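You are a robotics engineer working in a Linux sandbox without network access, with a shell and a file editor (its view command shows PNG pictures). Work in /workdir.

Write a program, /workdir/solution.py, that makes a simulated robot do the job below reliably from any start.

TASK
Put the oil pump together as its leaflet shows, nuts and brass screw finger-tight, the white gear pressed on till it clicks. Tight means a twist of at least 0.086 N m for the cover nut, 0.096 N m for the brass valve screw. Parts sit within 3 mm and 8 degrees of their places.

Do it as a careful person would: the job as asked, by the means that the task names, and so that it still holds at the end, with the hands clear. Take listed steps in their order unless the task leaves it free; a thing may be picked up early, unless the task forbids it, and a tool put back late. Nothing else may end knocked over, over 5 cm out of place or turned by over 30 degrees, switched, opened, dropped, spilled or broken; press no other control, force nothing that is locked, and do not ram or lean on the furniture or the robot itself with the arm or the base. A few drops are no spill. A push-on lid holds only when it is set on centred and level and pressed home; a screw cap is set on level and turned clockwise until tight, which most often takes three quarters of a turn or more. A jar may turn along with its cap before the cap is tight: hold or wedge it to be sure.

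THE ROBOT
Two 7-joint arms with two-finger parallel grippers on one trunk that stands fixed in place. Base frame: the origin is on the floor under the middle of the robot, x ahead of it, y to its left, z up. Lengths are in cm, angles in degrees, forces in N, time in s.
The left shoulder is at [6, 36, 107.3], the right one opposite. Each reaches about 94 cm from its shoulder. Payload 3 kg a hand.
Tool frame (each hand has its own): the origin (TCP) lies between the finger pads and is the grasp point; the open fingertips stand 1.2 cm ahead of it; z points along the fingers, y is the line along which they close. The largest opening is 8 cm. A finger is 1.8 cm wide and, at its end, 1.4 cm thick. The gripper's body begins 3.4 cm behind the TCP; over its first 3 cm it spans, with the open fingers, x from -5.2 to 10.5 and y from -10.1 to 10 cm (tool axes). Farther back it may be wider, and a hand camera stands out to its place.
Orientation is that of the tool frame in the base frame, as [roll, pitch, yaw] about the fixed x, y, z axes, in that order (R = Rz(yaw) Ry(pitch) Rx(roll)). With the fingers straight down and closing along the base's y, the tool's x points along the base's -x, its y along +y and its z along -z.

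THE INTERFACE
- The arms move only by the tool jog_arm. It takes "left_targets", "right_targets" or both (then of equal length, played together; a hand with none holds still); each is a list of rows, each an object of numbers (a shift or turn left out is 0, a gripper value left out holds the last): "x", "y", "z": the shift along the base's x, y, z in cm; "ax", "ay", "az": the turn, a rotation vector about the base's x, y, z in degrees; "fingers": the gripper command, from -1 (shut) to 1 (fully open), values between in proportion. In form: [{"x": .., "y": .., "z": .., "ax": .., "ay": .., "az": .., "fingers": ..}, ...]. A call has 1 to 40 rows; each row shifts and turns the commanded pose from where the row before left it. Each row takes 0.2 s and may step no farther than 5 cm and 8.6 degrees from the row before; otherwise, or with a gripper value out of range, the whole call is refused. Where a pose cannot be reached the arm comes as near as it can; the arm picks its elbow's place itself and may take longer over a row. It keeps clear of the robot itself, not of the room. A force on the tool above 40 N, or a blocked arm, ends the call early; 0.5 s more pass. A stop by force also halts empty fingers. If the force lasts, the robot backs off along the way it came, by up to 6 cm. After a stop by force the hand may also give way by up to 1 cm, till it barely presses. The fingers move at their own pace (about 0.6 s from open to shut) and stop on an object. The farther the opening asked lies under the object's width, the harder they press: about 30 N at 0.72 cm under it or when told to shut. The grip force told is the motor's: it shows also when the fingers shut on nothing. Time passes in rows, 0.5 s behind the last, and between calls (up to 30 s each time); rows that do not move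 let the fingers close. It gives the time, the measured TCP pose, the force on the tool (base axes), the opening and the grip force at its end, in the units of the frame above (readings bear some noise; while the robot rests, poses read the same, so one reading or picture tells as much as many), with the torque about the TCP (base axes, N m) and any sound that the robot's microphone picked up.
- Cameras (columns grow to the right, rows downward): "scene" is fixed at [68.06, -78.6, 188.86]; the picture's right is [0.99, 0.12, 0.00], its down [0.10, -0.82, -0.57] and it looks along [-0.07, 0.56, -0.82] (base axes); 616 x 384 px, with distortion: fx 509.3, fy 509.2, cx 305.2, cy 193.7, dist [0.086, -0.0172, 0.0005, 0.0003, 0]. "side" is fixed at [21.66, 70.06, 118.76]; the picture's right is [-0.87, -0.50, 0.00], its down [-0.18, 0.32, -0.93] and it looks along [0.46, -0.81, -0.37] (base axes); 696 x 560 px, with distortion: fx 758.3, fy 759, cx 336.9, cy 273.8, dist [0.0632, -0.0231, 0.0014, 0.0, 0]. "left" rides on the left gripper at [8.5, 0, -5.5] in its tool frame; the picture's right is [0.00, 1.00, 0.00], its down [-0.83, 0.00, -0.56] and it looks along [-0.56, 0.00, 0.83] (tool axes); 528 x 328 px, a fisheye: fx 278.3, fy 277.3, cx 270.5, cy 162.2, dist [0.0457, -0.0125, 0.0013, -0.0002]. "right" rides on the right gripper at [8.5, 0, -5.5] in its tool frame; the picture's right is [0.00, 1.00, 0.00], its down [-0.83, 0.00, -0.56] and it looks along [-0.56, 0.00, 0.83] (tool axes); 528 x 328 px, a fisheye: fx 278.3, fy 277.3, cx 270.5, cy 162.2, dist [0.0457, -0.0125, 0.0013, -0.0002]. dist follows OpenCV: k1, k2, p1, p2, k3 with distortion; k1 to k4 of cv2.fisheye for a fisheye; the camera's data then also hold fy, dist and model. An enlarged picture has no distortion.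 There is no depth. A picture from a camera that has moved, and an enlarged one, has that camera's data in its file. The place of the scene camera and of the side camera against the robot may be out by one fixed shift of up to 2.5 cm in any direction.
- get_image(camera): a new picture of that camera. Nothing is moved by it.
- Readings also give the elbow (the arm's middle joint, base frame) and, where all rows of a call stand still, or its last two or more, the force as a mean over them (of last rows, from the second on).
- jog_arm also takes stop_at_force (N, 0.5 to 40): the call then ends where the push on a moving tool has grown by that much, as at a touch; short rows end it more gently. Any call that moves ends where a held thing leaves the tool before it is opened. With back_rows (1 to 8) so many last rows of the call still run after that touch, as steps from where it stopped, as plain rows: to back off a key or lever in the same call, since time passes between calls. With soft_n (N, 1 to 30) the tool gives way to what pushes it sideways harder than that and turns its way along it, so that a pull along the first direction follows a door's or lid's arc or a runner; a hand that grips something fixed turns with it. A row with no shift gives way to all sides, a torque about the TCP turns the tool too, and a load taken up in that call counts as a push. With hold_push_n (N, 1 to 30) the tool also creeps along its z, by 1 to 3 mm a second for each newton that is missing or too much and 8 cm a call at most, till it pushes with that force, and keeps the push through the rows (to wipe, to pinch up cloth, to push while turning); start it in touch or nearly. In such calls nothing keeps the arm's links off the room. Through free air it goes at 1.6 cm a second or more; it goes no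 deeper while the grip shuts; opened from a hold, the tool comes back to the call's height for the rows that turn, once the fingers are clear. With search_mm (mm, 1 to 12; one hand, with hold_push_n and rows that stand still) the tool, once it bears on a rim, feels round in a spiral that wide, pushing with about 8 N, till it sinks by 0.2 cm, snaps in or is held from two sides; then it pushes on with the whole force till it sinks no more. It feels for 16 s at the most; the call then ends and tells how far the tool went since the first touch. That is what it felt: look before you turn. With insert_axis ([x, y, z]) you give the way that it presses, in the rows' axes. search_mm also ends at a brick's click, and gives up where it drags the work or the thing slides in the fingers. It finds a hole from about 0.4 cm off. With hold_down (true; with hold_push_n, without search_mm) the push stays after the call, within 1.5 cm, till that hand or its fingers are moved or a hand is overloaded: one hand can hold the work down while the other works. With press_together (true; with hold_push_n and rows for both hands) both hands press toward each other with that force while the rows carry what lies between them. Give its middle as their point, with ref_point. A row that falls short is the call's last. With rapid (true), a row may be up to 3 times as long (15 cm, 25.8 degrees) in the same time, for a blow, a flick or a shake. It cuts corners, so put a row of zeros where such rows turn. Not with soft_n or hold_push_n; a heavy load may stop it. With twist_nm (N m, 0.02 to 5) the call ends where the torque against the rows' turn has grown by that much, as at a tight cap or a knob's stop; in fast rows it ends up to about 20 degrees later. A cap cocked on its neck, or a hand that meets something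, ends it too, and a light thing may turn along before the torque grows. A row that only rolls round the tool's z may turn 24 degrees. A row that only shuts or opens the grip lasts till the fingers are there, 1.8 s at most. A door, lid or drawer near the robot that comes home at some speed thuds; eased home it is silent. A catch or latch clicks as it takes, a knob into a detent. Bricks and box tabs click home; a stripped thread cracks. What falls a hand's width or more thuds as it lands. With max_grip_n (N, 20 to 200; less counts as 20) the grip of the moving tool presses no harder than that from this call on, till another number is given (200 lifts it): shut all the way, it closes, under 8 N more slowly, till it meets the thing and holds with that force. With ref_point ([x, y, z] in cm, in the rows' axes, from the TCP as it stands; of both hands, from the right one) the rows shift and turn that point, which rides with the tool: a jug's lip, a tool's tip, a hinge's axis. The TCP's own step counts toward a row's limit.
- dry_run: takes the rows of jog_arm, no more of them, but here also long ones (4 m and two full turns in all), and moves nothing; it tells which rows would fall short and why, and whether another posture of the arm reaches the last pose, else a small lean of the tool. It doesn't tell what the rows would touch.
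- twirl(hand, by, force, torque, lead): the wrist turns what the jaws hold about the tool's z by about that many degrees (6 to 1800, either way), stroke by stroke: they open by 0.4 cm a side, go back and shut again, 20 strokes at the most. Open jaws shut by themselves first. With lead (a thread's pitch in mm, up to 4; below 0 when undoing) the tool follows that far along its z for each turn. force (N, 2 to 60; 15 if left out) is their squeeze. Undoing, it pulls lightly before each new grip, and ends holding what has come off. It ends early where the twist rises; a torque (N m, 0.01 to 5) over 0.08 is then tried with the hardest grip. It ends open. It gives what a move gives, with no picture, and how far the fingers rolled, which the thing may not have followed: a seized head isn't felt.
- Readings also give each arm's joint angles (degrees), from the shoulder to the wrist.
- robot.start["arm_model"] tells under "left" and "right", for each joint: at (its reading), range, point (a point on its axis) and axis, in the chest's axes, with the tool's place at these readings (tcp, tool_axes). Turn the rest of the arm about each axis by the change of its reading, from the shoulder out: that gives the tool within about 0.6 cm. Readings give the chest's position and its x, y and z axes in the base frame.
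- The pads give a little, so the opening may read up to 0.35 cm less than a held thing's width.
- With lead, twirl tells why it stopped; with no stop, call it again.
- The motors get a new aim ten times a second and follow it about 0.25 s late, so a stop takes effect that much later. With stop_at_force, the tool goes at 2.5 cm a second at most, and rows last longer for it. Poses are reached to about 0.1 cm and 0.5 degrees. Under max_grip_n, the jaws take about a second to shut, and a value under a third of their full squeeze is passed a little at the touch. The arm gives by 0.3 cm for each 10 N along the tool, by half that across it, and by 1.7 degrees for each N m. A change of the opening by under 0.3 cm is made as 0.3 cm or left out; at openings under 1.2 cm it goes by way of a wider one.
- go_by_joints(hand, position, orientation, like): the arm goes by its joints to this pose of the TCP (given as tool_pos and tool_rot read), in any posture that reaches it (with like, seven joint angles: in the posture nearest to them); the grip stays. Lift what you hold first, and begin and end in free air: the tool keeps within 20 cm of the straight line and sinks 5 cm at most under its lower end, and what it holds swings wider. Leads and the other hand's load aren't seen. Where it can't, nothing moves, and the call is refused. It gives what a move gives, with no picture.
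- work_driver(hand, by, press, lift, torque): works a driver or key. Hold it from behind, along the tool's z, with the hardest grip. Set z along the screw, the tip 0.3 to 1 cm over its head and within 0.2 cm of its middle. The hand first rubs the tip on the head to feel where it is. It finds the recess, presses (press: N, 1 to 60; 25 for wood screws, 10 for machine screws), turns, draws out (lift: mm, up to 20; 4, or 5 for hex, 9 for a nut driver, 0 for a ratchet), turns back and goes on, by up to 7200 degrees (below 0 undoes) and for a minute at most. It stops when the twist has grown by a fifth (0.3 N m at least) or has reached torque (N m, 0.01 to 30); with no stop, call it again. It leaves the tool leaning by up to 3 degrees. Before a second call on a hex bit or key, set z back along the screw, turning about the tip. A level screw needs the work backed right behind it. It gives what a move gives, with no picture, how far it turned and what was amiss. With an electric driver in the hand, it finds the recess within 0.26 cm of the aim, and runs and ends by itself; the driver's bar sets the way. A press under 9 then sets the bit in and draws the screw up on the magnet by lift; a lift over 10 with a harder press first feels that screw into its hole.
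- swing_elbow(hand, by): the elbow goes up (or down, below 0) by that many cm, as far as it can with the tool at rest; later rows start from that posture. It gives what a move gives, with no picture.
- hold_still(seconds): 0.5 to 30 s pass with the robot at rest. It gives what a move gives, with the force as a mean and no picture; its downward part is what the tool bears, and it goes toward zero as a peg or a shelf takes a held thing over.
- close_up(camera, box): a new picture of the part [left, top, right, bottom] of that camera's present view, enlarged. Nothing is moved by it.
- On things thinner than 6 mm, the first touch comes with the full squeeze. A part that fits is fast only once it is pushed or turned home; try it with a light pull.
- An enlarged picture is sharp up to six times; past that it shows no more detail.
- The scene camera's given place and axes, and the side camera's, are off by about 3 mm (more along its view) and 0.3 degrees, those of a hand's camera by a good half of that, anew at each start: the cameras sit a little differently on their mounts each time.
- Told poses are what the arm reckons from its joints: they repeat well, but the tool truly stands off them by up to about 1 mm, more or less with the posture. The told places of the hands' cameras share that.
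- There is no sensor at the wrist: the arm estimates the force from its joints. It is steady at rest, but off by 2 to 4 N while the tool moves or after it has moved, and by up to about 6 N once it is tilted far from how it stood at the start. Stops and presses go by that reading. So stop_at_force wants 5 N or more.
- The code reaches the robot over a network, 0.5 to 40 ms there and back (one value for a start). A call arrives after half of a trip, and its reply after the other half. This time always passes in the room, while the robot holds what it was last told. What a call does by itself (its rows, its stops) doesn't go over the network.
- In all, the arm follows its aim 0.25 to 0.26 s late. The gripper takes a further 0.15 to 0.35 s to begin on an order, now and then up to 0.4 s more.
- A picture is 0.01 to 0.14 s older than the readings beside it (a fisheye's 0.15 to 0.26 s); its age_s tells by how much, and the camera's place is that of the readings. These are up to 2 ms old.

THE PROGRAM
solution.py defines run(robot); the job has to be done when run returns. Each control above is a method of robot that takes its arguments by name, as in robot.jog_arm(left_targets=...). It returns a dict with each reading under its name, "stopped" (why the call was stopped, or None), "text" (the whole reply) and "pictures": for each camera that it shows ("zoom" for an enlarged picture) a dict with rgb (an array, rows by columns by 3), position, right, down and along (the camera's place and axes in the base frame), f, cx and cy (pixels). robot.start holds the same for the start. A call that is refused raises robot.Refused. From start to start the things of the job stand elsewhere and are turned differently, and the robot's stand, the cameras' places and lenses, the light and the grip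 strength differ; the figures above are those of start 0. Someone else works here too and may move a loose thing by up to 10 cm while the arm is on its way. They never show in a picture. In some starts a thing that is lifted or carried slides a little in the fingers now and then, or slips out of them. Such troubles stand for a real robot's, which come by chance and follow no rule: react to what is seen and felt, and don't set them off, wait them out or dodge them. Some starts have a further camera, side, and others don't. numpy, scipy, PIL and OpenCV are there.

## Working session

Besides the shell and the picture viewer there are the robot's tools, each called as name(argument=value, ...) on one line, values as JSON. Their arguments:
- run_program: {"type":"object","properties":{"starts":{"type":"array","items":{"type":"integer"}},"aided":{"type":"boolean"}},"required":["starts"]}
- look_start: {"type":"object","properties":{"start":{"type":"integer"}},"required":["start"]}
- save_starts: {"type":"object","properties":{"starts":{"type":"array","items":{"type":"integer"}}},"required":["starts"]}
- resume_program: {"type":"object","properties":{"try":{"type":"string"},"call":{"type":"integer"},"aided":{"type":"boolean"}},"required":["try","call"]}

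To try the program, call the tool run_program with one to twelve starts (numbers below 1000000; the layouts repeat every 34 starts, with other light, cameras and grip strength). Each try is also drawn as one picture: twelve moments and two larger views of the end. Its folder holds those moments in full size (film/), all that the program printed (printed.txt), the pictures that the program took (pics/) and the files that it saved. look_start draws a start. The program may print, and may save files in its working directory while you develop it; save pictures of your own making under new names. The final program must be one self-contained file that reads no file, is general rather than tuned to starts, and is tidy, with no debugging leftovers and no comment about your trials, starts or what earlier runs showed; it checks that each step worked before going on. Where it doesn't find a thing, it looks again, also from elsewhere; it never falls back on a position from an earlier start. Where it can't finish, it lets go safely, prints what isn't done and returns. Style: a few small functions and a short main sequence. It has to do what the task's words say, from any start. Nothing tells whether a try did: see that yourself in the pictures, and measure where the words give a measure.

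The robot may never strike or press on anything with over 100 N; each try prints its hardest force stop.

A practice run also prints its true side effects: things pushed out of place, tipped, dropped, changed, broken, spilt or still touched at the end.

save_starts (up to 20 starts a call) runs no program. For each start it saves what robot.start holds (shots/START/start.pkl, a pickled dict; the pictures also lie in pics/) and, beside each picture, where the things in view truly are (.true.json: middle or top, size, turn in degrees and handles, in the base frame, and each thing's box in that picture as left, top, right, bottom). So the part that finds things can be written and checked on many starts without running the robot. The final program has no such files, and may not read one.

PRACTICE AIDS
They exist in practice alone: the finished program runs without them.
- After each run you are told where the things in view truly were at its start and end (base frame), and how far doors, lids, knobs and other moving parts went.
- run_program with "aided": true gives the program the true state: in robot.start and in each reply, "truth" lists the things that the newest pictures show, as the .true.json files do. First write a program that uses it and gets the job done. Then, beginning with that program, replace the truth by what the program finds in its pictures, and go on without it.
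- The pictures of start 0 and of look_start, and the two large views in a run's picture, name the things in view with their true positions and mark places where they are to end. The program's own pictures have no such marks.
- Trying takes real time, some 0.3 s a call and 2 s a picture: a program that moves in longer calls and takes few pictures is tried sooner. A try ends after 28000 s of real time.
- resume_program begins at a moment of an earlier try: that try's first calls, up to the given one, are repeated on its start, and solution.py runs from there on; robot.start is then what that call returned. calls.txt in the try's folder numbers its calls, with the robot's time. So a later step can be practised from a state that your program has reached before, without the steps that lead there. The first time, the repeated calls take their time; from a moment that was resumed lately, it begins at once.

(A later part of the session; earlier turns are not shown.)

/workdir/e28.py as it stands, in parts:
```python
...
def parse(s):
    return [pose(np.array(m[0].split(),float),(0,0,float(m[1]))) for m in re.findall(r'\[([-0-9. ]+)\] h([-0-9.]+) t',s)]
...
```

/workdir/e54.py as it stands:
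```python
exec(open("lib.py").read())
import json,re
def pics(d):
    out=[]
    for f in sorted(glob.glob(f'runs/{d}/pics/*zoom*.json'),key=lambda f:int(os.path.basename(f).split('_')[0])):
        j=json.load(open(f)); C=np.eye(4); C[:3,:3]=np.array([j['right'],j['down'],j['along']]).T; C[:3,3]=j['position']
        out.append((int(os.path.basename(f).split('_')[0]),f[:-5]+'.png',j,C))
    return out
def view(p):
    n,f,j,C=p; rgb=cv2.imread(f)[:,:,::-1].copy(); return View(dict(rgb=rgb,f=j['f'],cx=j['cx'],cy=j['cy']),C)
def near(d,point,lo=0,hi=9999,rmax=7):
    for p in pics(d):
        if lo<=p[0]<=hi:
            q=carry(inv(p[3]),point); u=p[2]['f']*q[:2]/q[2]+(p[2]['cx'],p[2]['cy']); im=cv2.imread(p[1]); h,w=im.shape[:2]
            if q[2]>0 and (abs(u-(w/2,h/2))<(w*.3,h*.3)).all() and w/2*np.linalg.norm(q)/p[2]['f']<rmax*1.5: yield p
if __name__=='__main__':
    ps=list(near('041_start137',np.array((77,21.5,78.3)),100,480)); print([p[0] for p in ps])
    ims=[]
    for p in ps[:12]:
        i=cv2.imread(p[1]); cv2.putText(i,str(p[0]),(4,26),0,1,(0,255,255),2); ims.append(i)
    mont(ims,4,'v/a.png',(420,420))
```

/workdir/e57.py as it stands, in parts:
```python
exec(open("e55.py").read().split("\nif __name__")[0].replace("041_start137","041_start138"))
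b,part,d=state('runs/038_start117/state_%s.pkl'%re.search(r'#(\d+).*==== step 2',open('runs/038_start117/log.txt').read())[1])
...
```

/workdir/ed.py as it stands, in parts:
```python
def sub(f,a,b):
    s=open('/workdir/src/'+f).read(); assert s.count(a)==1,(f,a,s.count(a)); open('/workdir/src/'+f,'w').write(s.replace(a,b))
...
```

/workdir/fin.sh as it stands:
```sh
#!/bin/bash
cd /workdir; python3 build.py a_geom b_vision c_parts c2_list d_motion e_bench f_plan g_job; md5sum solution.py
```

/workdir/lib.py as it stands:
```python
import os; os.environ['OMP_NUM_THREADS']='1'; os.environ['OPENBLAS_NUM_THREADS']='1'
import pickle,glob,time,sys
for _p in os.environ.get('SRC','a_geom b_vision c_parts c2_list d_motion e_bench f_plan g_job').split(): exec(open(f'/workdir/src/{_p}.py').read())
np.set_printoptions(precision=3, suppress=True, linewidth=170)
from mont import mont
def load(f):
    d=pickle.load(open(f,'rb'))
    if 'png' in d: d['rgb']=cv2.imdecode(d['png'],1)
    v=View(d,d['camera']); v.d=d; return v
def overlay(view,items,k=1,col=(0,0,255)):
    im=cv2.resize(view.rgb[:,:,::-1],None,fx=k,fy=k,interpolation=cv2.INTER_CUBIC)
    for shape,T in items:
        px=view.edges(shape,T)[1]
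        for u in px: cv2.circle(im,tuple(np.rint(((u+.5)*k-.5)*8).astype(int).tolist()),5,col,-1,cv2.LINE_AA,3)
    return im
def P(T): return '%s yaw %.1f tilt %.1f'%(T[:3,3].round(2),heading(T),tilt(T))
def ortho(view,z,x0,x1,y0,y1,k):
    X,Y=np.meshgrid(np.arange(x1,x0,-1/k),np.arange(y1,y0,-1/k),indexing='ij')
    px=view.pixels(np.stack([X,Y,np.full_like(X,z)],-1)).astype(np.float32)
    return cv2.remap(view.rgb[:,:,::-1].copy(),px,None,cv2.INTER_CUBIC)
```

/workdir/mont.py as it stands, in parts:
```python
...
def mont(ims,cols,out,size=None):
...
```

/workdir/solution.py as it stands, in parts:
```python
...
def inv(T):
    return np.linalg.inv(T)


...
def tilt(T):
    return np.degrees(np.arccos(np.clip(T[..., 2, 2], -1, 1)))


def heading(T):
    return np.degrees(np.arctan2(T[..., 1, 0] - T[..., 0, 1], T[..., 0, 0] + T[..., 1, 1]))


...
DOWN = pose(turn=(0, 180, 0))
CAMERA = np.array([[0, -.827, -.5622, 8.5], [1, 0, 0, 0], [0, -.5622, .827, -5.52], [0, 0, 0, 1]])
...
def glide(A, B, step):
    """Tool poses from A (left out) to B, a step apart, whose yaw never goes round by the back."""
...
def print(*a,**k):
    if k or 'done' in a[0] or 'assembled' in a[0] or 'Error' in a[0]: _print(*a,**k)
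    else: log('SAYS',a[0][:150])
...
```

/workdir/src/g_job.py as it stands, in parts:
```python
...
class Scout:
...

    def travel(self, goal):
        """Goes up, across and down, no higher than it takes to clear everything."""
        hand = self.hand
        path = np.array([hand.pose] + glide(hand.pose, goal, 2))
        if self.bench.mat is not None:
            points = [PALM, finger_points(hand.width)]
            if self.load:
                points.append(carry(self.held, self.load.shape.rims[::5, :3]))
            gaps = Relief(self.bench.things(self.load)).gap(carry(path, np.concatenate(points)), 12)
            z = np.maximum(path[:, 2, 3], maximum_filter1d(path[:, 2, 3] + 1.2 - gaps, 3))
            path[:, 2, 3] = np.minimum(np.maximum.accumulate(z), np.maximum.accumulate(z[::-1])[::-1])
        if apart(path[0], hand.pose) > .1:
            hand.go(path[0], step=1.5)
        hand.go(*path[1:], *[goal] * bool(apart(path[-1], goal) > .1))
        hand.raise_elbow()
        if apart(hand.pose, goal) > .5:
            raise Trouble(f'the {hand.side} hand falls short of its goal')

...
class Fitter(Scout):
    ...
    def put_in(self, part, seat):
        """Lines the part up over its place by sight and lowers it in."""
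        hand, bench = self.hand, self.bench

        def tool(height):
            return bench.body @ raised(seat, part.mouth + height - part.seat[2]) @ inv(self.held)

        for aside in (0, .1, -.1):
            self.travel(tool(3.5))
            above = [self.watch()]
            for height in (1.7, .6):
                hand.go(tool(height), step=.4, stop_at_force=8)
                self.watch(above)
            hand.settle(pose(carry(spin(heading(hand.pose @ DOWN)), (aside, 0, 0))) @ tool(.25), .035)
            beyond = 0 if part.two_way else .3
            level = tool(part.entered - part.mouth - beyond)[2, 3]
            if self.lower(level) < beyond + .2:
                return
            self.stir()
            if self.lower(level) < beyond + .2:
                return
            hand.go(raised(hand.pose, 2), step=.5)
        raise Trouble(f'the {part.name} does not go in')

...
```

View /workdir/v/a.png

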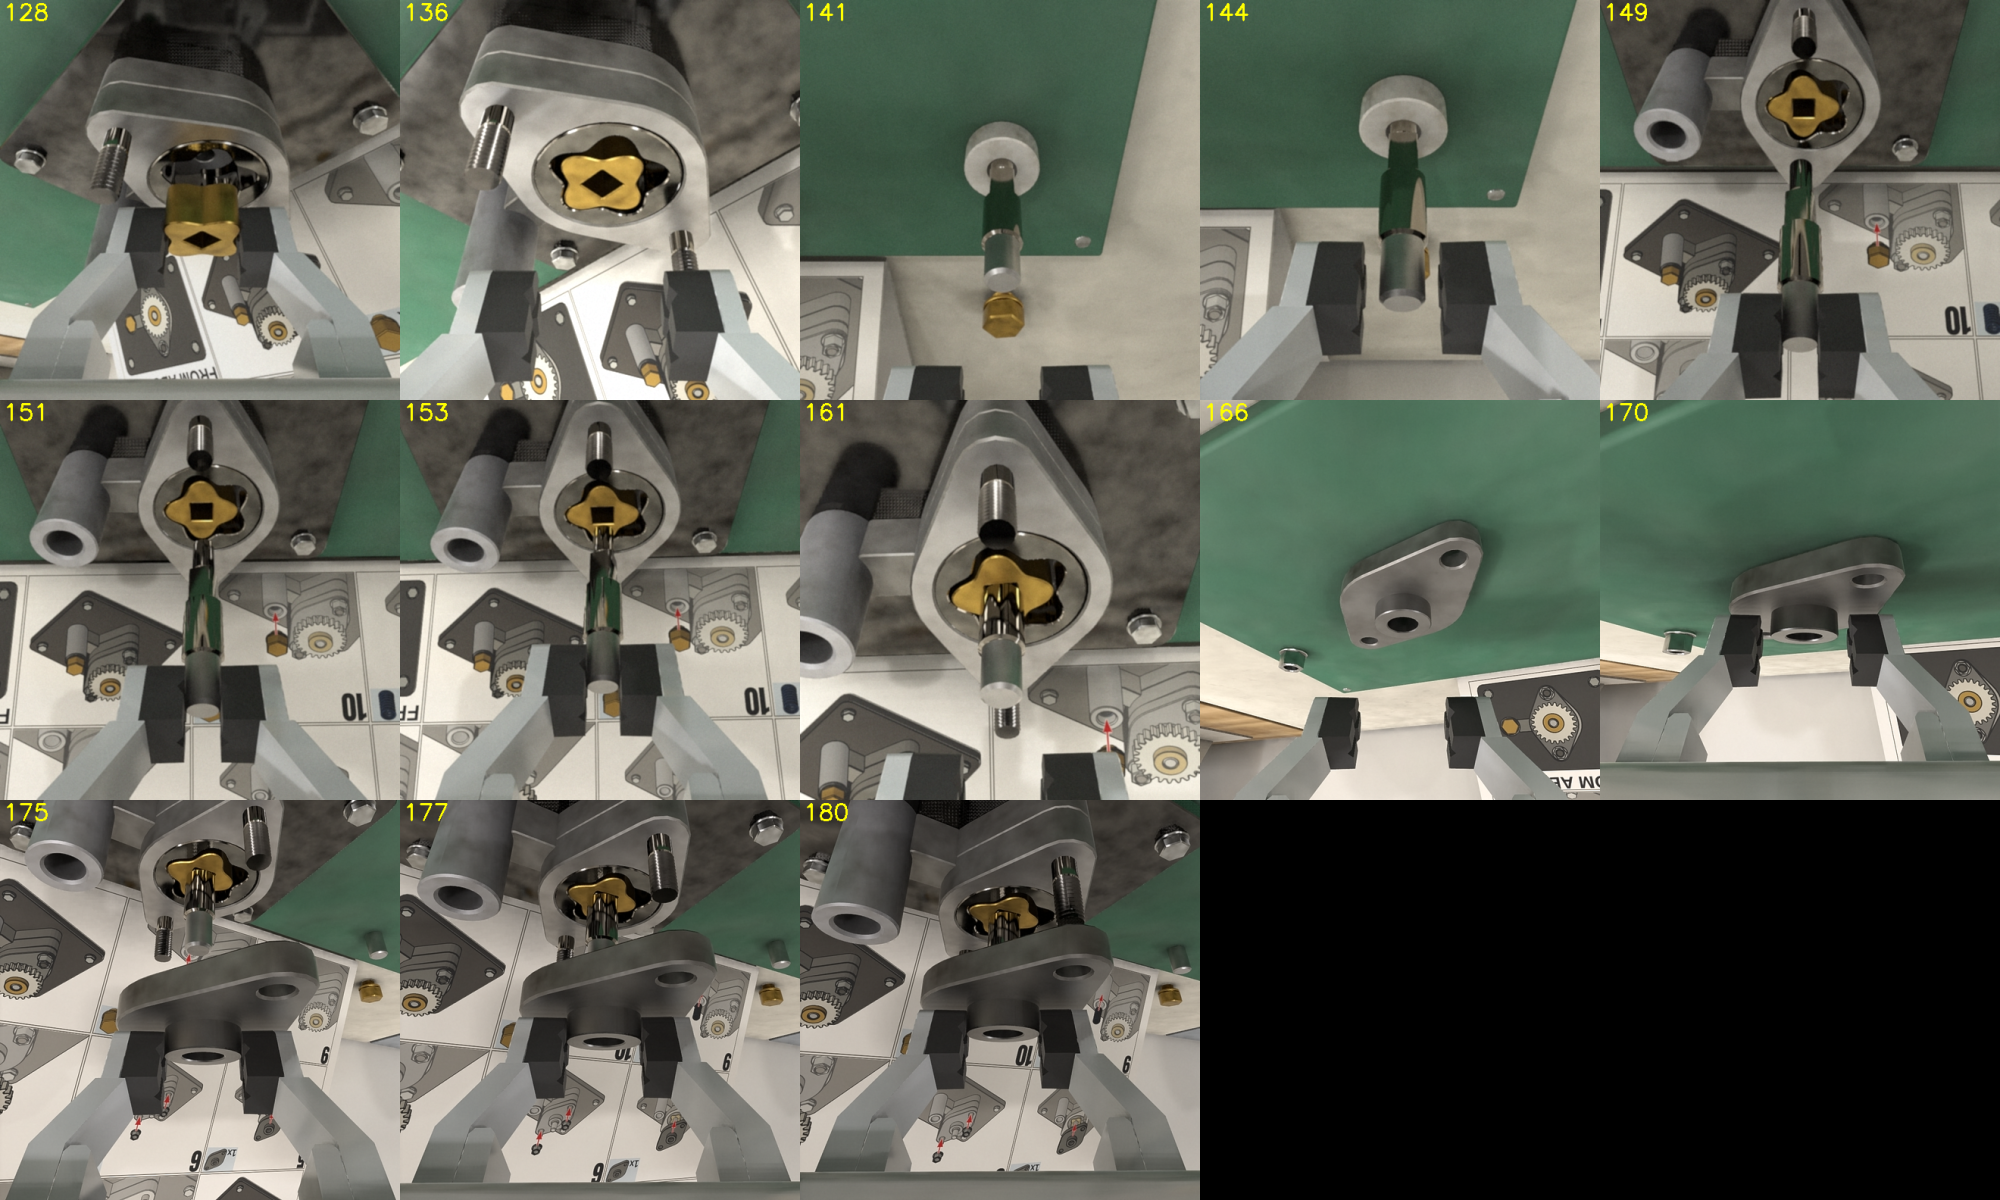

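```bash
cd /workdir && cat ed.py && python3 - <<'E'
from ed import *
sub('g_job.py','''    def travel(self, goal):
        """Goes up, across and down, no higher than it takes to clear everything."""
        hand = self.hand
        path = np.array([hand.pose] + glide(hand.pose, goal, 2))
''','''    def travel(self, goal, low=False):
        """Goes up, across and down, no higher than it takes to clear everything; if low, it rises as late as it can."""
        hand = self.hand
        path = np.array([hand.pose] + glide(hand.pose, goal, 2))
        if low:
            path[:-1, 2, 3] = path[:, 2, 3].min()
''')
sub('g_job.py','''            self.travel(tool(3.5))
''','''            self.travel(tool(3.5), low=True)    # what slips should not fall far
''')
E
grep -n "travel" src/t_dev.py; ./fin.sh; awk 'length>120' solution.py; python3 -c "import ast;ast.parse(open('solution.py').read())"
```

```text
def sub(f,a,b):
    s=open('/workdir/src/'+f).read(); assert s.count(a)==1,(f,a,s.count(a)); open('/workdir/src/'+f,'w').write(s.replace(a,b))
def between(f,a,b,new):
    s=open('/workdir/src/'+f).read(); i=s.index(a); j=s.index(b,i+1) if b else len(s); open('/workdir/src/'+f,'w').write(s[:i]+new+s[j:])
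120:        s.travel(T); log('DROP',part.name,P(hand.pose@s.held),'from pump',carry(inv(s.bench.body),hand.pose[:3,3]).round(1)); hand.fingers(hand.width+1.5); hand.fingers(0)
5f8c7cba5a0b436238bc373328254360  solution.py
```

run_program(starts=[141,142,143,144,145,146,147,148])

```text
start 141: the program ran to its end; ended at 1174 s after 647 calls; force stops 0; side effects: none; picture: runs/042_start141/film.png
truly, at the start (base frame, cm): outer rotor middle [65.4, 5.0, 75.9], turned -56.0 degrees; inner rotor middle [74.5, 3.8, 75.9], turned -107.0 degrees; pump shaft middle [72.0, 11.5, 78.3], turned -90.0 degrees; pump cover middle [66.2, -30.9, 76.0], turned 76.0 degrees; relief plunger middle [56.7, -5.8, 74.9], turned 133.0 degrees; blue relief spring middle [68.8, 11.6, 76.1], turned 46.0 degrees; cover nut middle [84.0, -43.6, 74.5], turned 115.0 degrees; cover nut middle [58.1, -41.9, 75.7], turned 5.0 degrees; white drive gear middle [66.7, -43.0, 75.9], turned 168.0 degrees; brass valve screw middle [62.2, -9.8, 76.1], turned 79.0 degrees; oil pump body middle [70.7, -15.0, 78.2], turned -90.0 degrees; bucket tappet middle [49.5, -72.5, 75.1], turned -90.0 degrees; bucket tappet middle [43.7, -72.5, 75.1], turned -90.0 degrees; red exhaust camshaft middle [56.8, -76.5, 77.4], turned -90.0 degrees; blue inlet camshaft middle [65.2, -76.5, 77.4], turned -90.0 degrees
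truly, at the end (base frame, cm): outer rotor middle [70.8, -14.1, 78.5], turned -92.0 degrees; inner rotor middle [70.7, -14.3, 78.5], turned -92.0 degrees; pump shaft middle [70.8, -14.3, 79.5], turned -92.0 degrees; pump cover middle [70.7, -14.3, 80.0], turned 88.0 degrees; relief plunger middle [70.6, -19.3, 77.5], turned -175.0 degrees; blue relief spring middle [70.5, -19.3, 79.3], turned 92.0 degrees; cover nut middle [74.3, -14.4, 80.6], turned 54.0 degrees; cover nut middle [67.1, -14.2, 80.6], turned -6.0 degrees; white drive gear middle [70.8, -14.3, 81.9], turned 163.0 degrees; brass valve screw middle [70.5, -19.3, 81.4], turned -162.0 degrees; bucket tappet middle [43.7, -72.5, 75.1], turned -90.0 degrees; bucket tappet middle [49.5, -72.5, 75.1], turned -90.0 degrees; red exhaust camshaft middle [56.8, -76.5, 77.4], turned -90.0 degrees
The oil pump is assembled.

start 142: the program ran to its end; ended at 1439 s after 801 calls; force stops 0; side effects: none; picture: runs/042_start142/film.png
truly, at the start (base frame, cm): outer rotor middle [68.1, 14.1, 75.9], turned -161.0 degrees; inner rotor middle [59.1, 12.1, 75.9], turned -78.0 degrees; pump shaft middle [72.0, 21.5, 78.3], turned -90.0 degrees; pump cover middle [67.5, -22.8, 76.0], turned -98.0 degrees; relief plunger middle [69.9, 6.6, 76.1], turned 14.0 degrees; blue relief spring middle [65.1, 19.7, 76.1], turned 149.0 degrees; cover nut middle [69.0, -43.8, 74.5], turned 90.0 degrees; cover nut middle [72.7, -32.8, 75.7], turned -24.0 degrees; white drive gear middle [66.6, -31.3, 75.9], turned -169.0 degrees; brass valve screw middle [59.9, -5.6, 76.1], turned -29.0 degrees; oil pump body middle [70.7, -5.0, 78.2], turned -90.0 degrees; oil pump leaflet middle [87.9, -7.9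, 87.3], turned -89.0 degrees
truly, at the end (base frame, cm): outer rotor middle [70.6, -4.2, 78.5], turned -164.0 degrees; inner rotor middle [70.7, -4.4, 78.5], turned -96.0 degrees; pump shaft middle [70.6, -4.4, 79.5], turned -88.0 degrees; pump cover middle [70.6, -4.4, 80.0], turned -90.0 degrees; relief plunger middle [70.6, -9.4, 77.5], turned 21.0 degrees; blue relief spring middle [70.6, -9.4, 79.3], turned 108.0 degrees; cover nut middle [74.3, -4.4, 80.6], turned 102.0 degrees; cover nut middle [67.1, -4.4, 80.6], turned -18.0 degrees; white drive gear middle [70.6, -4.4, 81.9], turned -168.0 degrees; brass valve screw middle [70.6, -9.4, 81.4], turned 80.0 degrees; bucket tappet middle [43.7, -62.5, 75.1], turned -90.0 degrees; bucket tappet middle [49.5, -62.5, 75.1], turned -90.0 degrees; red exhaust camshaft middle [56.8, -66.5, 77.4], turned -90.0 degrees; blue inlet camshaft middle [65.2, -66.5, 77.4], turned -90.0 degrees; camshaft rest middle [61.0, -67.3, 75.5], turned -90.0 degrees
shaft: the shaft does not go in
The oil pump is assembled.

start 143: the program ran to its end; ended at 1317 s after 686 calls; force stops 0; side effects: none; picture: runs/042_start143/film.png
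truly, at the start (base frame, cm): outer rotor middle [75.5, 8.1, 75.9], turned -71.0 degrees; inner rotor middle [88.7, 17.0, 75.1], turned -49.0 degrees; pump shaft middle [82.0, 11.5, 78.3], turned -90.0 degrees; pump cover middle [72.3, -30.7, 76.0], turned -2.0 degrees; relief plunger middle [81.8, 21.5, 74.9], turned 156.0 degrees; blue relief spring middle [80.3, 1.4, 76.1], turned 7.0 degrees; cover nut middle [71.4, -50.5, 74.5], turned 163.0 degrees; cover nut middle [84.2, -25.3, 75.7], turned -112.0 degrees; white drive gear middle [78.9, -40.5, 75.9], turned -102.0 degrees; brass valve screw middle [74.8, -2.7, 76.1], turned 107.0 degrees; oil pump body middle [80.7, -15.0, 78.2], turned -90.0 degrees
truly, at the end (base frame, cm): outer rotor middle [80.7, -14.0, 78.5], turned -16.0 degrees; inner rotor middle [80.7, -14.2, 78.5], turned -179.0 degrees; pump shaft middle [80.7, -14.2, 79.5], turned -90.0 degrees; pump cover middle [80.8, -14.2, 80.0], turned -89.0 degrees; relief plunger middle [80.8, -19.3, 77.5], turned 105.0 degrees; blue relief spring middle [80.8, -19.2, 79.3], turned 35.0 degrees; cover nut middle [84.3, -14.2, 80.6], turned 173.0 degrees; cover nut middle [77.1, -14.3, 80.6], turned -98.0 degrees; white drive gear middle [80.7, -14.2, 81.9], turned -104.0 degrees; brass valve screw middle [80.8, -19.2, 81.4], turned 71.0 degrees; bucket tappet middle [53.7, -72.5, 75.1], turned -90.0 degrees; bucket tappet middle [59.5, -72.5, 75.1], turned -90.0 degrees
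The oil pump is assembled.

start 144: the program ran to its end; ended at 1720 s after 1018 calls; force stops 0; side effects: none; picture: runs/042_start144/film.png
truly, at the start (base frame, cm): outer rotor middle [62.7, 19.5, 75.9], turned -42.0 degrees; inner rotor middle [70.8, 28.4, 74.7], turned -102.0 degrees; pump shaft middle [77.0, 21.5, 78.3], turned -90.0 degrees; pump cover middle [65.4, -18.4, 76.0], turned -179.0 degrees; relief plunger middle [67.6, 3.9, 76.1], turned 23.0 degrees; blue relief spring middle [71.8, 7.9, 76.1], turned 13.0 degrees; cover nut middle [68.0, -41.6, 74.5], turned 125.0 degrees; cover nut middle [66.5, -30.3, 75.7], turned 22.0 degrees; white drive gear middle [75.7, -22.6, 75.9], turned -29.0 degrees; brass valve screw middle [81.1, 20.5, 76.1], turned -75.0 degrees; oil pump body middle [75.7, -5.0, 78.2], turned -90.0 degrees
truly, at the end (base frame, cm): outer rotor middle [75.6, -4.3, 78.5], turned 125.0 degrees; inner rotor middle [75.6, -4.5, 78.5], turned -91.0 degrees; pump shaft middle [75.6, -4.5, 79.5], turned -91.0 degrees; pump cover middle [75.6, -4.5, 80.0], turned -91.0 degrees; relief plunger middle [75.5, -9.5, 77.5], turned 144.0 degrees; blue relief spring middle [75.5, -9.5, 79.3], turned 59.0 degrees; cover nut middle [79.2, -4.6, 80.6], turned 110.0 degrees; cover nut middle [72.0, -4.4, 80.6], turned -20.0 degrees; white drive gear middle [75.6, -4.5, 81.9], turned -27.0 degrees; brass valve screw middle [75.5, -9.5, 81.4], turned -62.0 degrees; bucket tappet middle [48.7, -62.5, 75.1], turned -90.0 degrees; bucket tappet middle [54.5, -62.5, 75.1], turned -90.0 degrees; red exhaust camshaft middle [61.8, -66.5, 77.4], turned -90.0 degrees; blue inlet camshaft middle [70.2, -66.5, 77.4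], turned -90.0 degrees; camshaft rest middle [66.0, -67.3, 75.5], turned -90.0 degrees
outer rotor: the left hand was stopped: stopped in row 8 (left hand): the held thing left the tool; the commanded pose is now the measured one
outer rotor: the right hand was stopped: stopped in row 6 (right hand): the held thing left the tool; the commanded pose is now the measured one
outer rotor: something is in the way of the outer rotor
The oil pump is assembled.

start 145: the program ran to its end; ended at 1173 s after 640 calls; force stops 0; side effects: none; picture: runs/042_start145/film.png
truly, at the start (base frame, cm): outer rotor middle [58.4, 16.8, 75.9], turned -72.0 degrees; inner rotor middle [63.9, 27.8, 74.7], turned 104.0 degrees; pump shaft middle [72.0, 21.5, 78.3], turned -90.0 degrees; pump cover middle [66.1, -22.2, 76.0], turned -73.0 degrees; relief plunger middle [61.6, 0.6, 76.1], turned 80.0 degrees; blue relief spring middle [74.7, 5.5, 76.1], turned 30.0 degrees; cover nut middle [64.6, -42.4, 74.5], turned 29.0 degrees; cover nut middle [56.1, -7.9, 74.5], turned -47.0 degrees; white drive gear middle [72.2, -31.9, 75.9], turned 155.0 degrees; brass valve screw middle [64.1, 8.1, 76.1], turned 12.0 degrees; oil pump body middle [70.7, -5.0, 78.2], turned -90.0 degrees; bucket tappet middle [49.5, -62.5, 75.1], turned -90.0 degrees; oil pump leaflet middle [88.8, -4.6, 87.3], turned -90.0 degrees
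truly, at the end (base frame, cm): outer rotor middle [70.9, -4.1, 78.5], turned -19.0 degrees; inner rotor middle [70.9, -4.3, 78.5], turned 179.0 degrees; pump shaft middle [70.8, -4.3, 79.5], turned -92.0 degrees; pump cover middle [70.9, -4.3, 80.0], turned -91.0 degrees; relief plunger middle [70.8, -9.3, 77.5], turned 129.0 degrees; blue relief spring middle [70.7, -9.3, 79.3], turned -55.0 degrees; cover nut middle [74.4, -4.4, 80.6], turned -13.0 degrees; cover nut middle [67.2, -4.2, 80.6], turned -75.0 degrees; white drive gear middle [70.8, -4.3, 81.9], turned 149.0 degrees; brass valve screw middle [70.7, -9.3, 81.4], turned 80.0 degrees; bucket tappet middle [43.7, -62.5, 75.1], turned -90.0 degrees; bucket tappet middle [49.5, -62.5, 75.1], turned -90.0 degrees; red exhaust camshaft middle [56.8, -66.5, 77.4], turned -90.0 degrees; blue inlet camshaft middle [65.2, -66.5, 77.4], turned -90.0 degrees; camshaft rest middle [61.0, -67.3, 75.5], turned -90.0 degrees
The oil pump is assembled.

start 146: the program ran to its end; ended at 1538 s after 818 calls; force stops 0; side effects: none; picture: runs/042_start146/film.png
truly, at the start (base frame, cm): outer rotor middle [77.2, 10.2, 75.9], turned 78.0 degrees; inner rotor middle [83.6, 6.4, 75.9], turned -154.0 degrees; pump shaft middle [82.0, 16.5, 78.3], turned -90.0 degrees; pump cover middle [68.5, -17.5, 76.0], turned -168.0 degrees; relief plunger middle [78.3, 16.7, 76.1], turned 139.0 degrees; blue relief spring middle [77.2, 2.4, 76.1], turned 143.0 degrees; cover nut middle [77.3, -29.5, 75.7], turned -107.0 degrees; cover nut middle [92.5, -37.9, 74.5], turned 91.0 degrees; white drive gear middle [70.5, -27.3, 75.9], turned 104.0 degrees; brass valve screw middle [69.3, 3.0, 76.1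], turned -20.0 degrees; oil pump body middle [80.7, -10.0, 78.2], turned -90.0 degrees
truly, at the end (base frame, cm): outer rotor middle [80.6, -9.0, 78.5], turned 54.0 degrees; inner rotor middle [80.6, -9.2, 78.5], turned 179.0 degrees; pump shaft middle [80.6, -9.2, 79.5], turned -91.0 degrees; pump cover middle [80.6, -9.2, 80.0], turned -91.0 degrees; relief plunger middle [80.5, -14.2, 77.5], turned 94.0 degrees; blue relief spring middle [80.5, -14.2, 79.3], turned -178.0 degrees; cover nut middle [77.0, -9.1, 80.6], turned -123.0 degrees; cover nut middle [84.2, -9.3, 80.6], turned 78.0 degrees; white drive gear middle [80.6, -9.2, 81.9], turned 101.0 degrees; brass valve screw middle [80.5, -14.2, 81.4], turned 79.0 degrees; bucket tappet middle [53.7, -67.5, 75.1], turned -90.0 degrees; bucket tappet middle [59.5, -67.5, 75.1], turned -90.0 degrees
cover nut: the cover nut is not between the fingers
The oil pump is assembled.

start 147: the program ran to its end; ended at 1236 s after 653 calls; force stops 0; side effects: none; picture: runs/042_start147/film.png
truly, at the start (base frame, cm): outer rotor middle [64.6, -8.9, 75.9], turned -43.0 degrees; inner rotor middle [72.5, 22.9, 75.9], turned 154.0 degrees; pump shaft middle [77.0, 21.5, 78.3], turned -90.0 degrees; pump cover middle [70.2, -20.0, 76.0], turned -90.0 degrees; relief plunger middle [77.1, 17.2, 76.1], turned -161.0 degrees; blue relief spring middle [74.3, 9.2, 76.1], turned 130.0 degrees; cover nut middle [61.2, -23.1, 74.5], turned -164.0 degrees; cover nut middle [77.0, -25.4, 75.7], turned -76.0 degrees; white drive gear middle [77.5, -32.4, 75.9], turned -156.0 degrees; brass valve screw middle [83.8, 22.3, 74.9], turned -176.0 degrees; bucket tappet middle [54.5, -62.5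, 75.1], turned -90.0 degrees; red exhaust camshaft middle [61.8, -66.5, 77.4], turned -90.0 degrees; bucket tappet middle [48.7, -62.5, 75.1], turned -90.0 degrees; blue inlet camshaft middle [70.2, -66.5, 77.4], turned -90.0 degrees; oil pump body middle [75.7, -5.0, 78.2], turned -90.0 degrees
truly, at the end (base frame, cm): outer rotor middle [75.7, -4.1, 78.5], turned -21.0 degrees; inner rotor middle [75.7, -4.3, 78.5], turned 86.0 degrees; pump shaft middle [75.7, -4.3, 79.5], turned -95.0 degrees; pump cover middle [75.7, -4.3, 80.0], turned -93.0 degrees; relief plunger middle [75.5, -9.3, 77.5], turned 134.0 degrees; blue relief spring middle [75.4, -9.3, 79.3], turned 151.0 degrees; cover nut middle [72.1, -4.1, 80.6], turned -173.0 degrees; cover nut middle [79.3, -4.5, 80.6], turned -72.0 degrees; white drive gear middle [75.7, -4.3, 81.9], turned -160.0 degrees; brass valve screw middle [75.4, -9.3, 81.4], turned 175.0 degrees; bucket tappet middle [48.7, -62.5, 75.1], turned -90.0 degrees; bucket tappet middle [54.5, -62.5, 75.1], turned -90.0 degrees; red exhaust camshaft middle [61.8, -66.5, 77.4], turned -90.0 degrees; blue inlet camshaft middle [70.2, -66.5, 77.4], turned -90.0 degrees; camshaft rest middle [66.0, -67.3, 75.5], turned -90.0 degrees
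The oil pump is assembled.

start 148: the program ran to its end; ended at 1521 s after 907 calls; force stops 0; side effects: none; picture: runs/042_start148/film.png
truly, at the start (base frame, cm): outer rotor middle [76.3, 23.5, 74.7], turned 161.0 degrees; inner rotor middle [73.3, 0.5, 75.9], turned 157.0 degrees; pump shaft middle [72.0, 16.5, 78.3], turned -90.0 degrees; pump cover middle [69.9, -25.5, 76.0], turned -97.0 degrees; relief plunger middle [59.3, 9.9, 76.1], turned 177.0 degrees; blue relief spring middle [59.7, -12.8, 76.1], turned -13.0 degrees; cover nut middle [58.8, -29.2, 75.7], turned 42.0 degrees; cover nut middle [60.7, -19.1, 75.7], turned -111.0 degrees; white drive gear middle [69.4, -35.4, 75.9], turned -176.0 degrees; brass valve screw middle [64.7, 2.0, 76.1], turned 40.0 degrees; oil pump body middle [70.7, -10.0, 78.2], turned -90.0 degrees; oil pump leaflet middle [88.1, -9.0, 87.3], turned -89.0 degrees
truly, at the end (base frame, cm): outer rotor middle [70.7, -9.3, 78.5], turned 54.0 degrees; inner rotor middle [70.7, -9.5, 78.5], turned 88.0 degrees; pump shaft middle [70.7, -9.5, 79.5], turned -94.0 degrees; pump cover middle [70.7, -9.5, 80.0], turned -91.0 degrees; relief plunger middle [70.6, -14.5, 77.5], turned -135.0 degrees; blue relief spring middle [70.6, -14.5, 79.3], turned 25.0 degrees; cover nut middle [67.1, -9.4, 80.6], turned 57.0 degrees; cover nut middle [74.3, -9.6, 80.6], turned -131.0 degrees; white drive gear middle [70.7, -9.5, 81.9], turned -156.0 degrees; brass valve screw middle [70.6, -14.5, 81.4], turned 139.0 degrees; bucket tappet middle [43.7, -67.5, 75.1], turned -90.0 degrees; bucket tappet middle [49.5, -67.5, 75.1], turned -90.0 degrees; red exhaust camshaft middle [56.8, -71.5, 77.4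], turned -90.0 degrees; blue inlet camshaft middle [65.2, -71.5, 77.4], turned -90.0 degrees; camshaft rest middle [61.0, -72.3, 75.5], turned -90.0 degrees
cover: the right hand was stopped: stopped in row 4 (right hand): the held thing left the tool; the commanded pose is now the measured one
drive gear: the right hand was stopped: stopped in row 6 (right hand): the held thing left the tool; the commanded pose is now the measured one
drive gear: the right hand was stopped: stopped in row 12 (right hand): the held thing left the tool; the commanded pose is now the measured one
The oil pump is assembled.
```

```bash
cd /workdir && cp solution.py clean_v2.txt && cat > e58.py <<'E'
import sys
exec(open("e54.py").read().split("\nif __name__")[0])
D=sys.argv[1]; pt=np.array(eval(sys.argv[2])); lo,hi=int(sys.argv[3]),int(sys.argv[4]); n=int(sys.argv[5]) if len(sys.argv)>5 else 20
ims=[]
for p in list(near(D,pt,lo,hi))[:n]:
    i=cv2.imread(p[1]); cv2.putText(i,str(p[0]),(4,36),0,1.3,(0,255,255),2); ims.append(i); T=p[3]@inv(CAMERA); print(p[0],T[:3,3].round(2),'yaw %.1f tilt %.1f'%(heading(T@DOWN),tilt(T@DOWN)))
mont(ims,5,'v/a.png',(400,400))
E
python3 e58.py 042_start142 "(70.6,-4.4,81)" 110 330 20
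```

```text
122 [70.85 -4.05 84.47] yaw -45.0 tilt 0.6
125 [70.78 -4.07 82.84] yaw -45.0 tilt 0.1
127 [70.68 -4.12 81.61] yaw -45.0 tilt 0.0
133 [70.76 -4.17 83.5 ] yaw -45.0 tilt 0.8
148 [70.78 -4.06 88.93] yaw -0.3 tilt 0.4
150 [70.85 -4.11 87.04] yaw 0.0 tilt 2.2
152 [70.91 -4.05 85.94] yaw 0.0 tilt 2.6
164 [70.85 -4.11 88.88] yaw 0.0 tilt 1.5
166 [70.85 -4.05 86.99] yaw 0.0 tilt 1.9
168 [70.92 -4.17 85.98] yaw 0.0 tilt 2.4
182 [70.84 -4.03 88.92] yaw -0.5 tilt 1.8
184 [70.79 -4.03 87.12] yaw 0.0 tilt 1.3
186 [70.75 -4.12 85.94] yaw -0.0 tilt 1.3
209 [64.22 -4.96 94.05] yaw 0.1 tilt 5.0
216 [ 69.49 -10.96  93.95] yaw 0.1 tilt 5.0
223 [ 69.49 -10.96  93.94] yaw 0.1 tilt 5.0
225 [ 69.49 -10.96  93.94] yaw 0.1 tilt 5.0
259 [69.46  8.97 93.87] yaw -0.1 tilt 4.9
325 [70.51 -4.16 88.9 ] yaw 9.8 tilt 0.6
327 [70.78 -4.02 87.15] yaw 10.6 tilt 1.7
```

View /workdir/v/a.png

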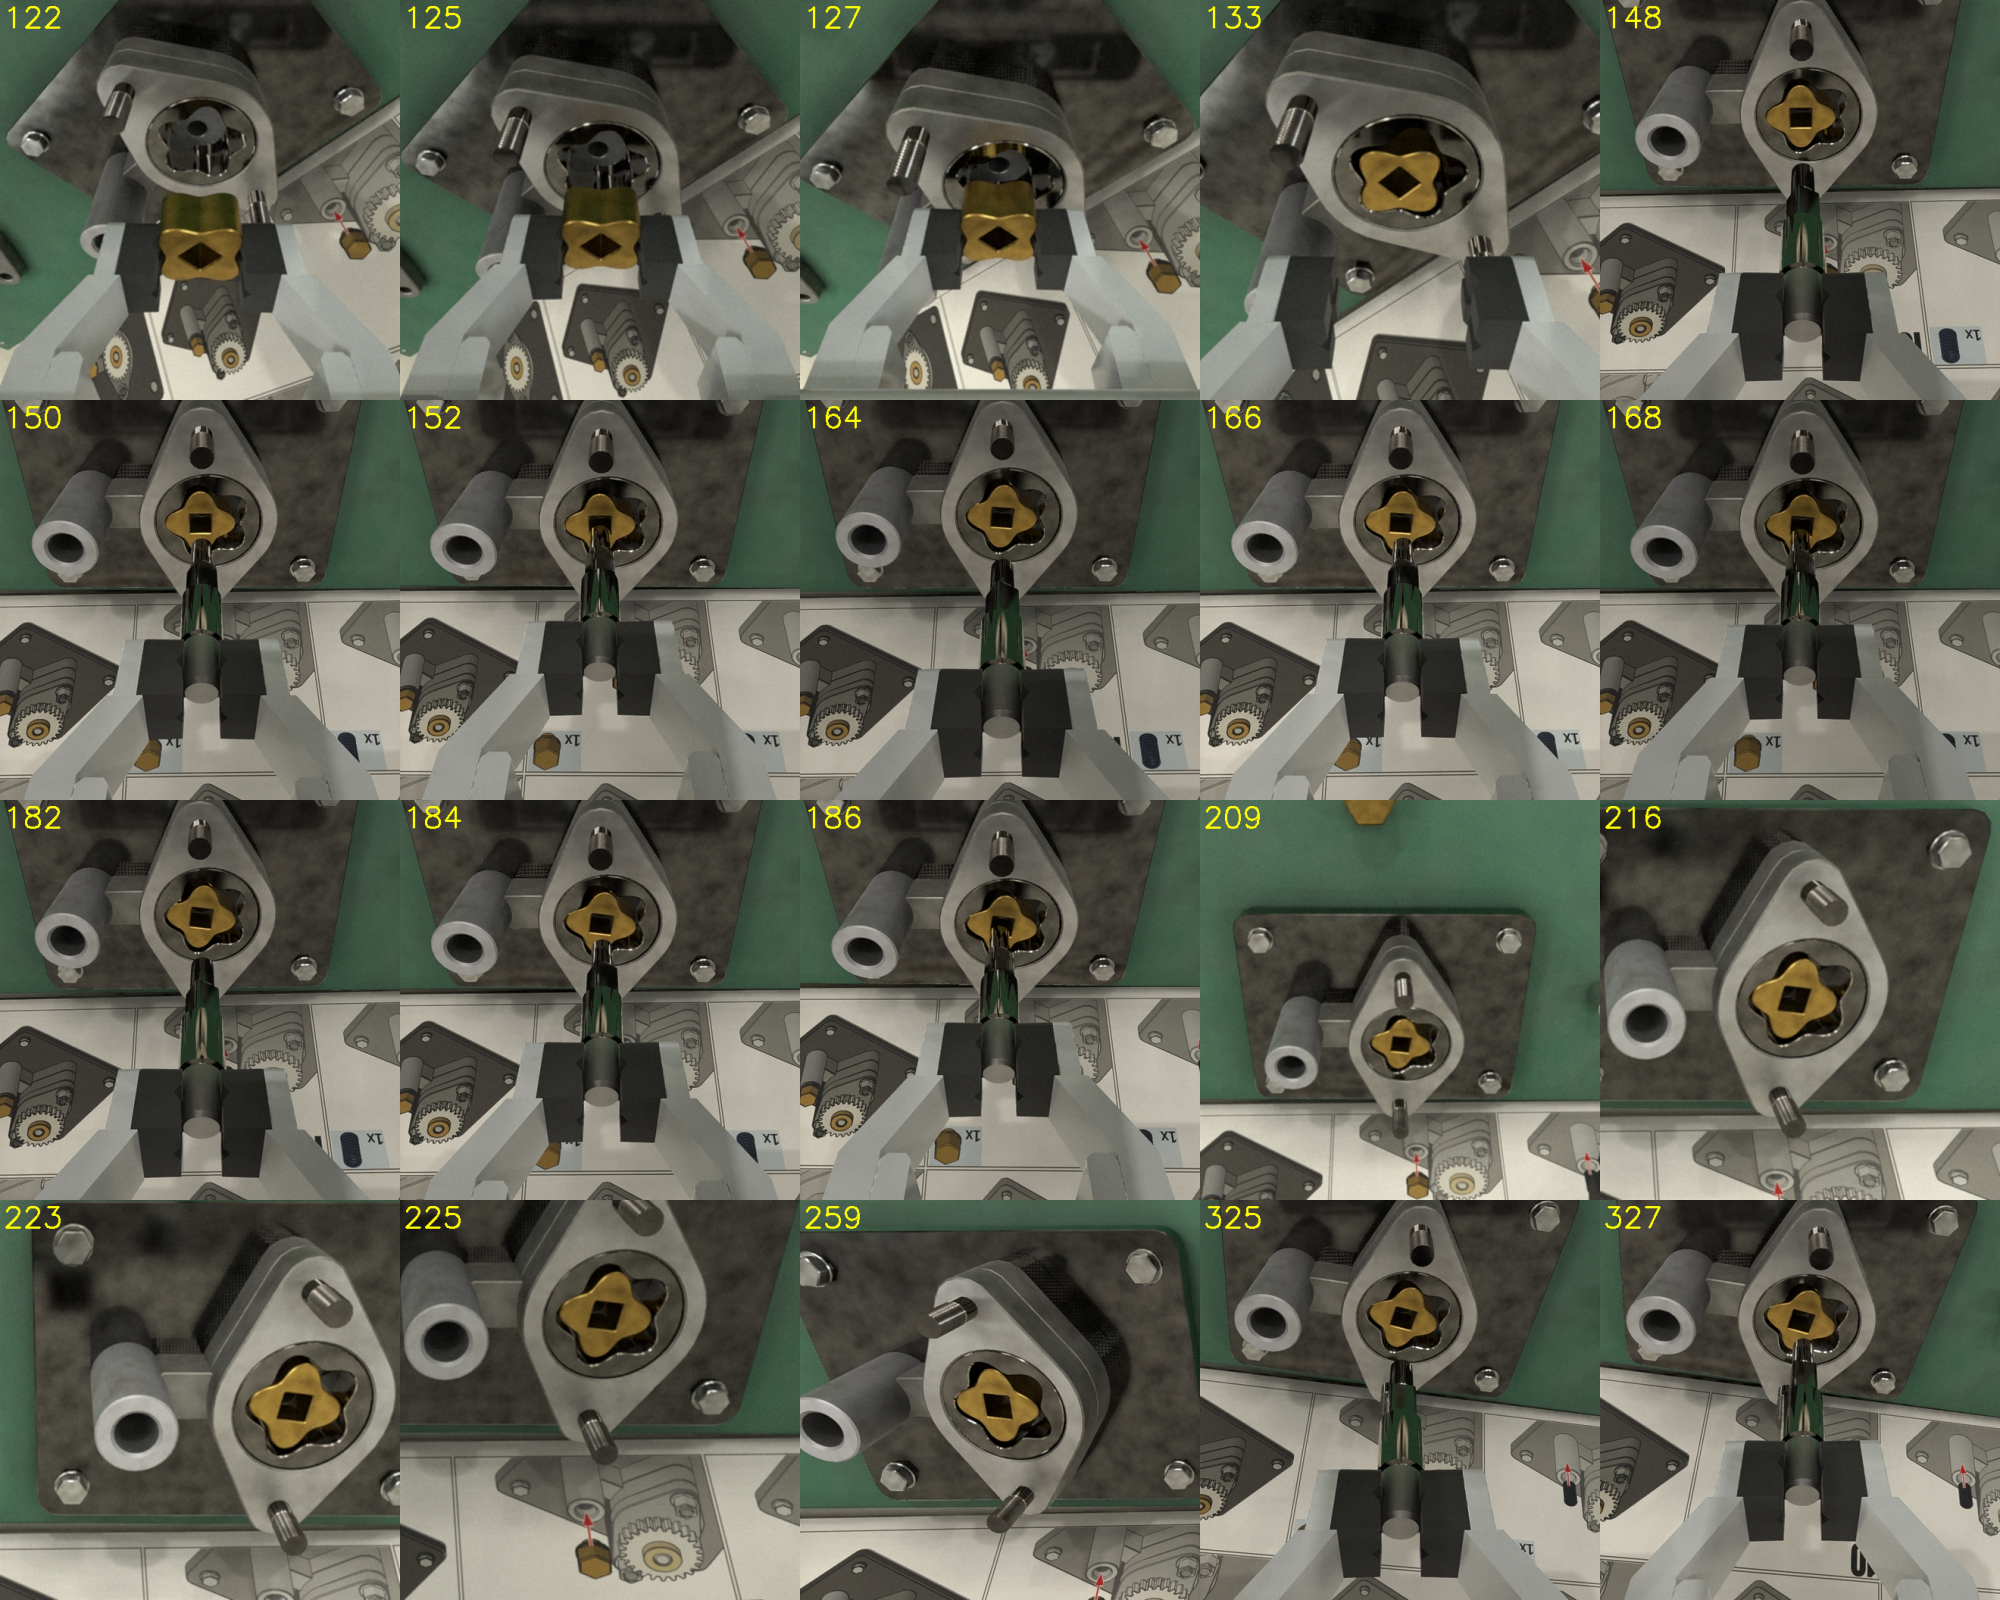

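```bash
cd /workdir && cat > e59.py <<'E'
import sys
exec(open("e54.py").read().split("\nif __name__")[0])
ims=[]
for D,ns in (('042_start142',(138,141,148,150,312,318,325)),('041_start138',(141,144,149)),('042_start141',None),('042_start145',None)):
    PS=pics(D)
    if ns is None: 
        ns=[p[0] for p in PS if 125<p[0]<165][2:6]
    for n in ns:
        p=min(PS,key=lambda p:abs(p[0]-n)); i=cv2.imread(p[1]); h,w=i.shape[:2]; i=i[int(h*.15):int(h*.85),int(w*.3):int(w*.7)]; i=cv2.resize(i,(300,525),interpolation=cv2.INTER_CUBIC); i=np.uint8(255*(i/255.)**.6)
        cv2.putText(i,D[-3:]+' '+str(p[0]),(4,26),0,.8,(0,255,255),2); ims.append(i)
mont(ims,6,'v/a.png',(300,525))
E
python3 e59.py; sed -n 136,150p runs/042_start142/calls.txt
```

```text
136 175.8 s jog_arm
137 180.4 s jog_arm
138 181.8 s jog_arm
139 184.8 s jog_arm
140 186.3 s jog_arm
141 188.2 s jog_arm
142 189.4 s jog_arm
143 190.7 s jog_arm
144 190.7 s close_up
145 193.1 s jog_arm
146 193.1 s close_up
147 195.3 s jog_arm
148 195.3 s close_up
149 197.1 s jog_arm
150 198.4 s jog_arm
```

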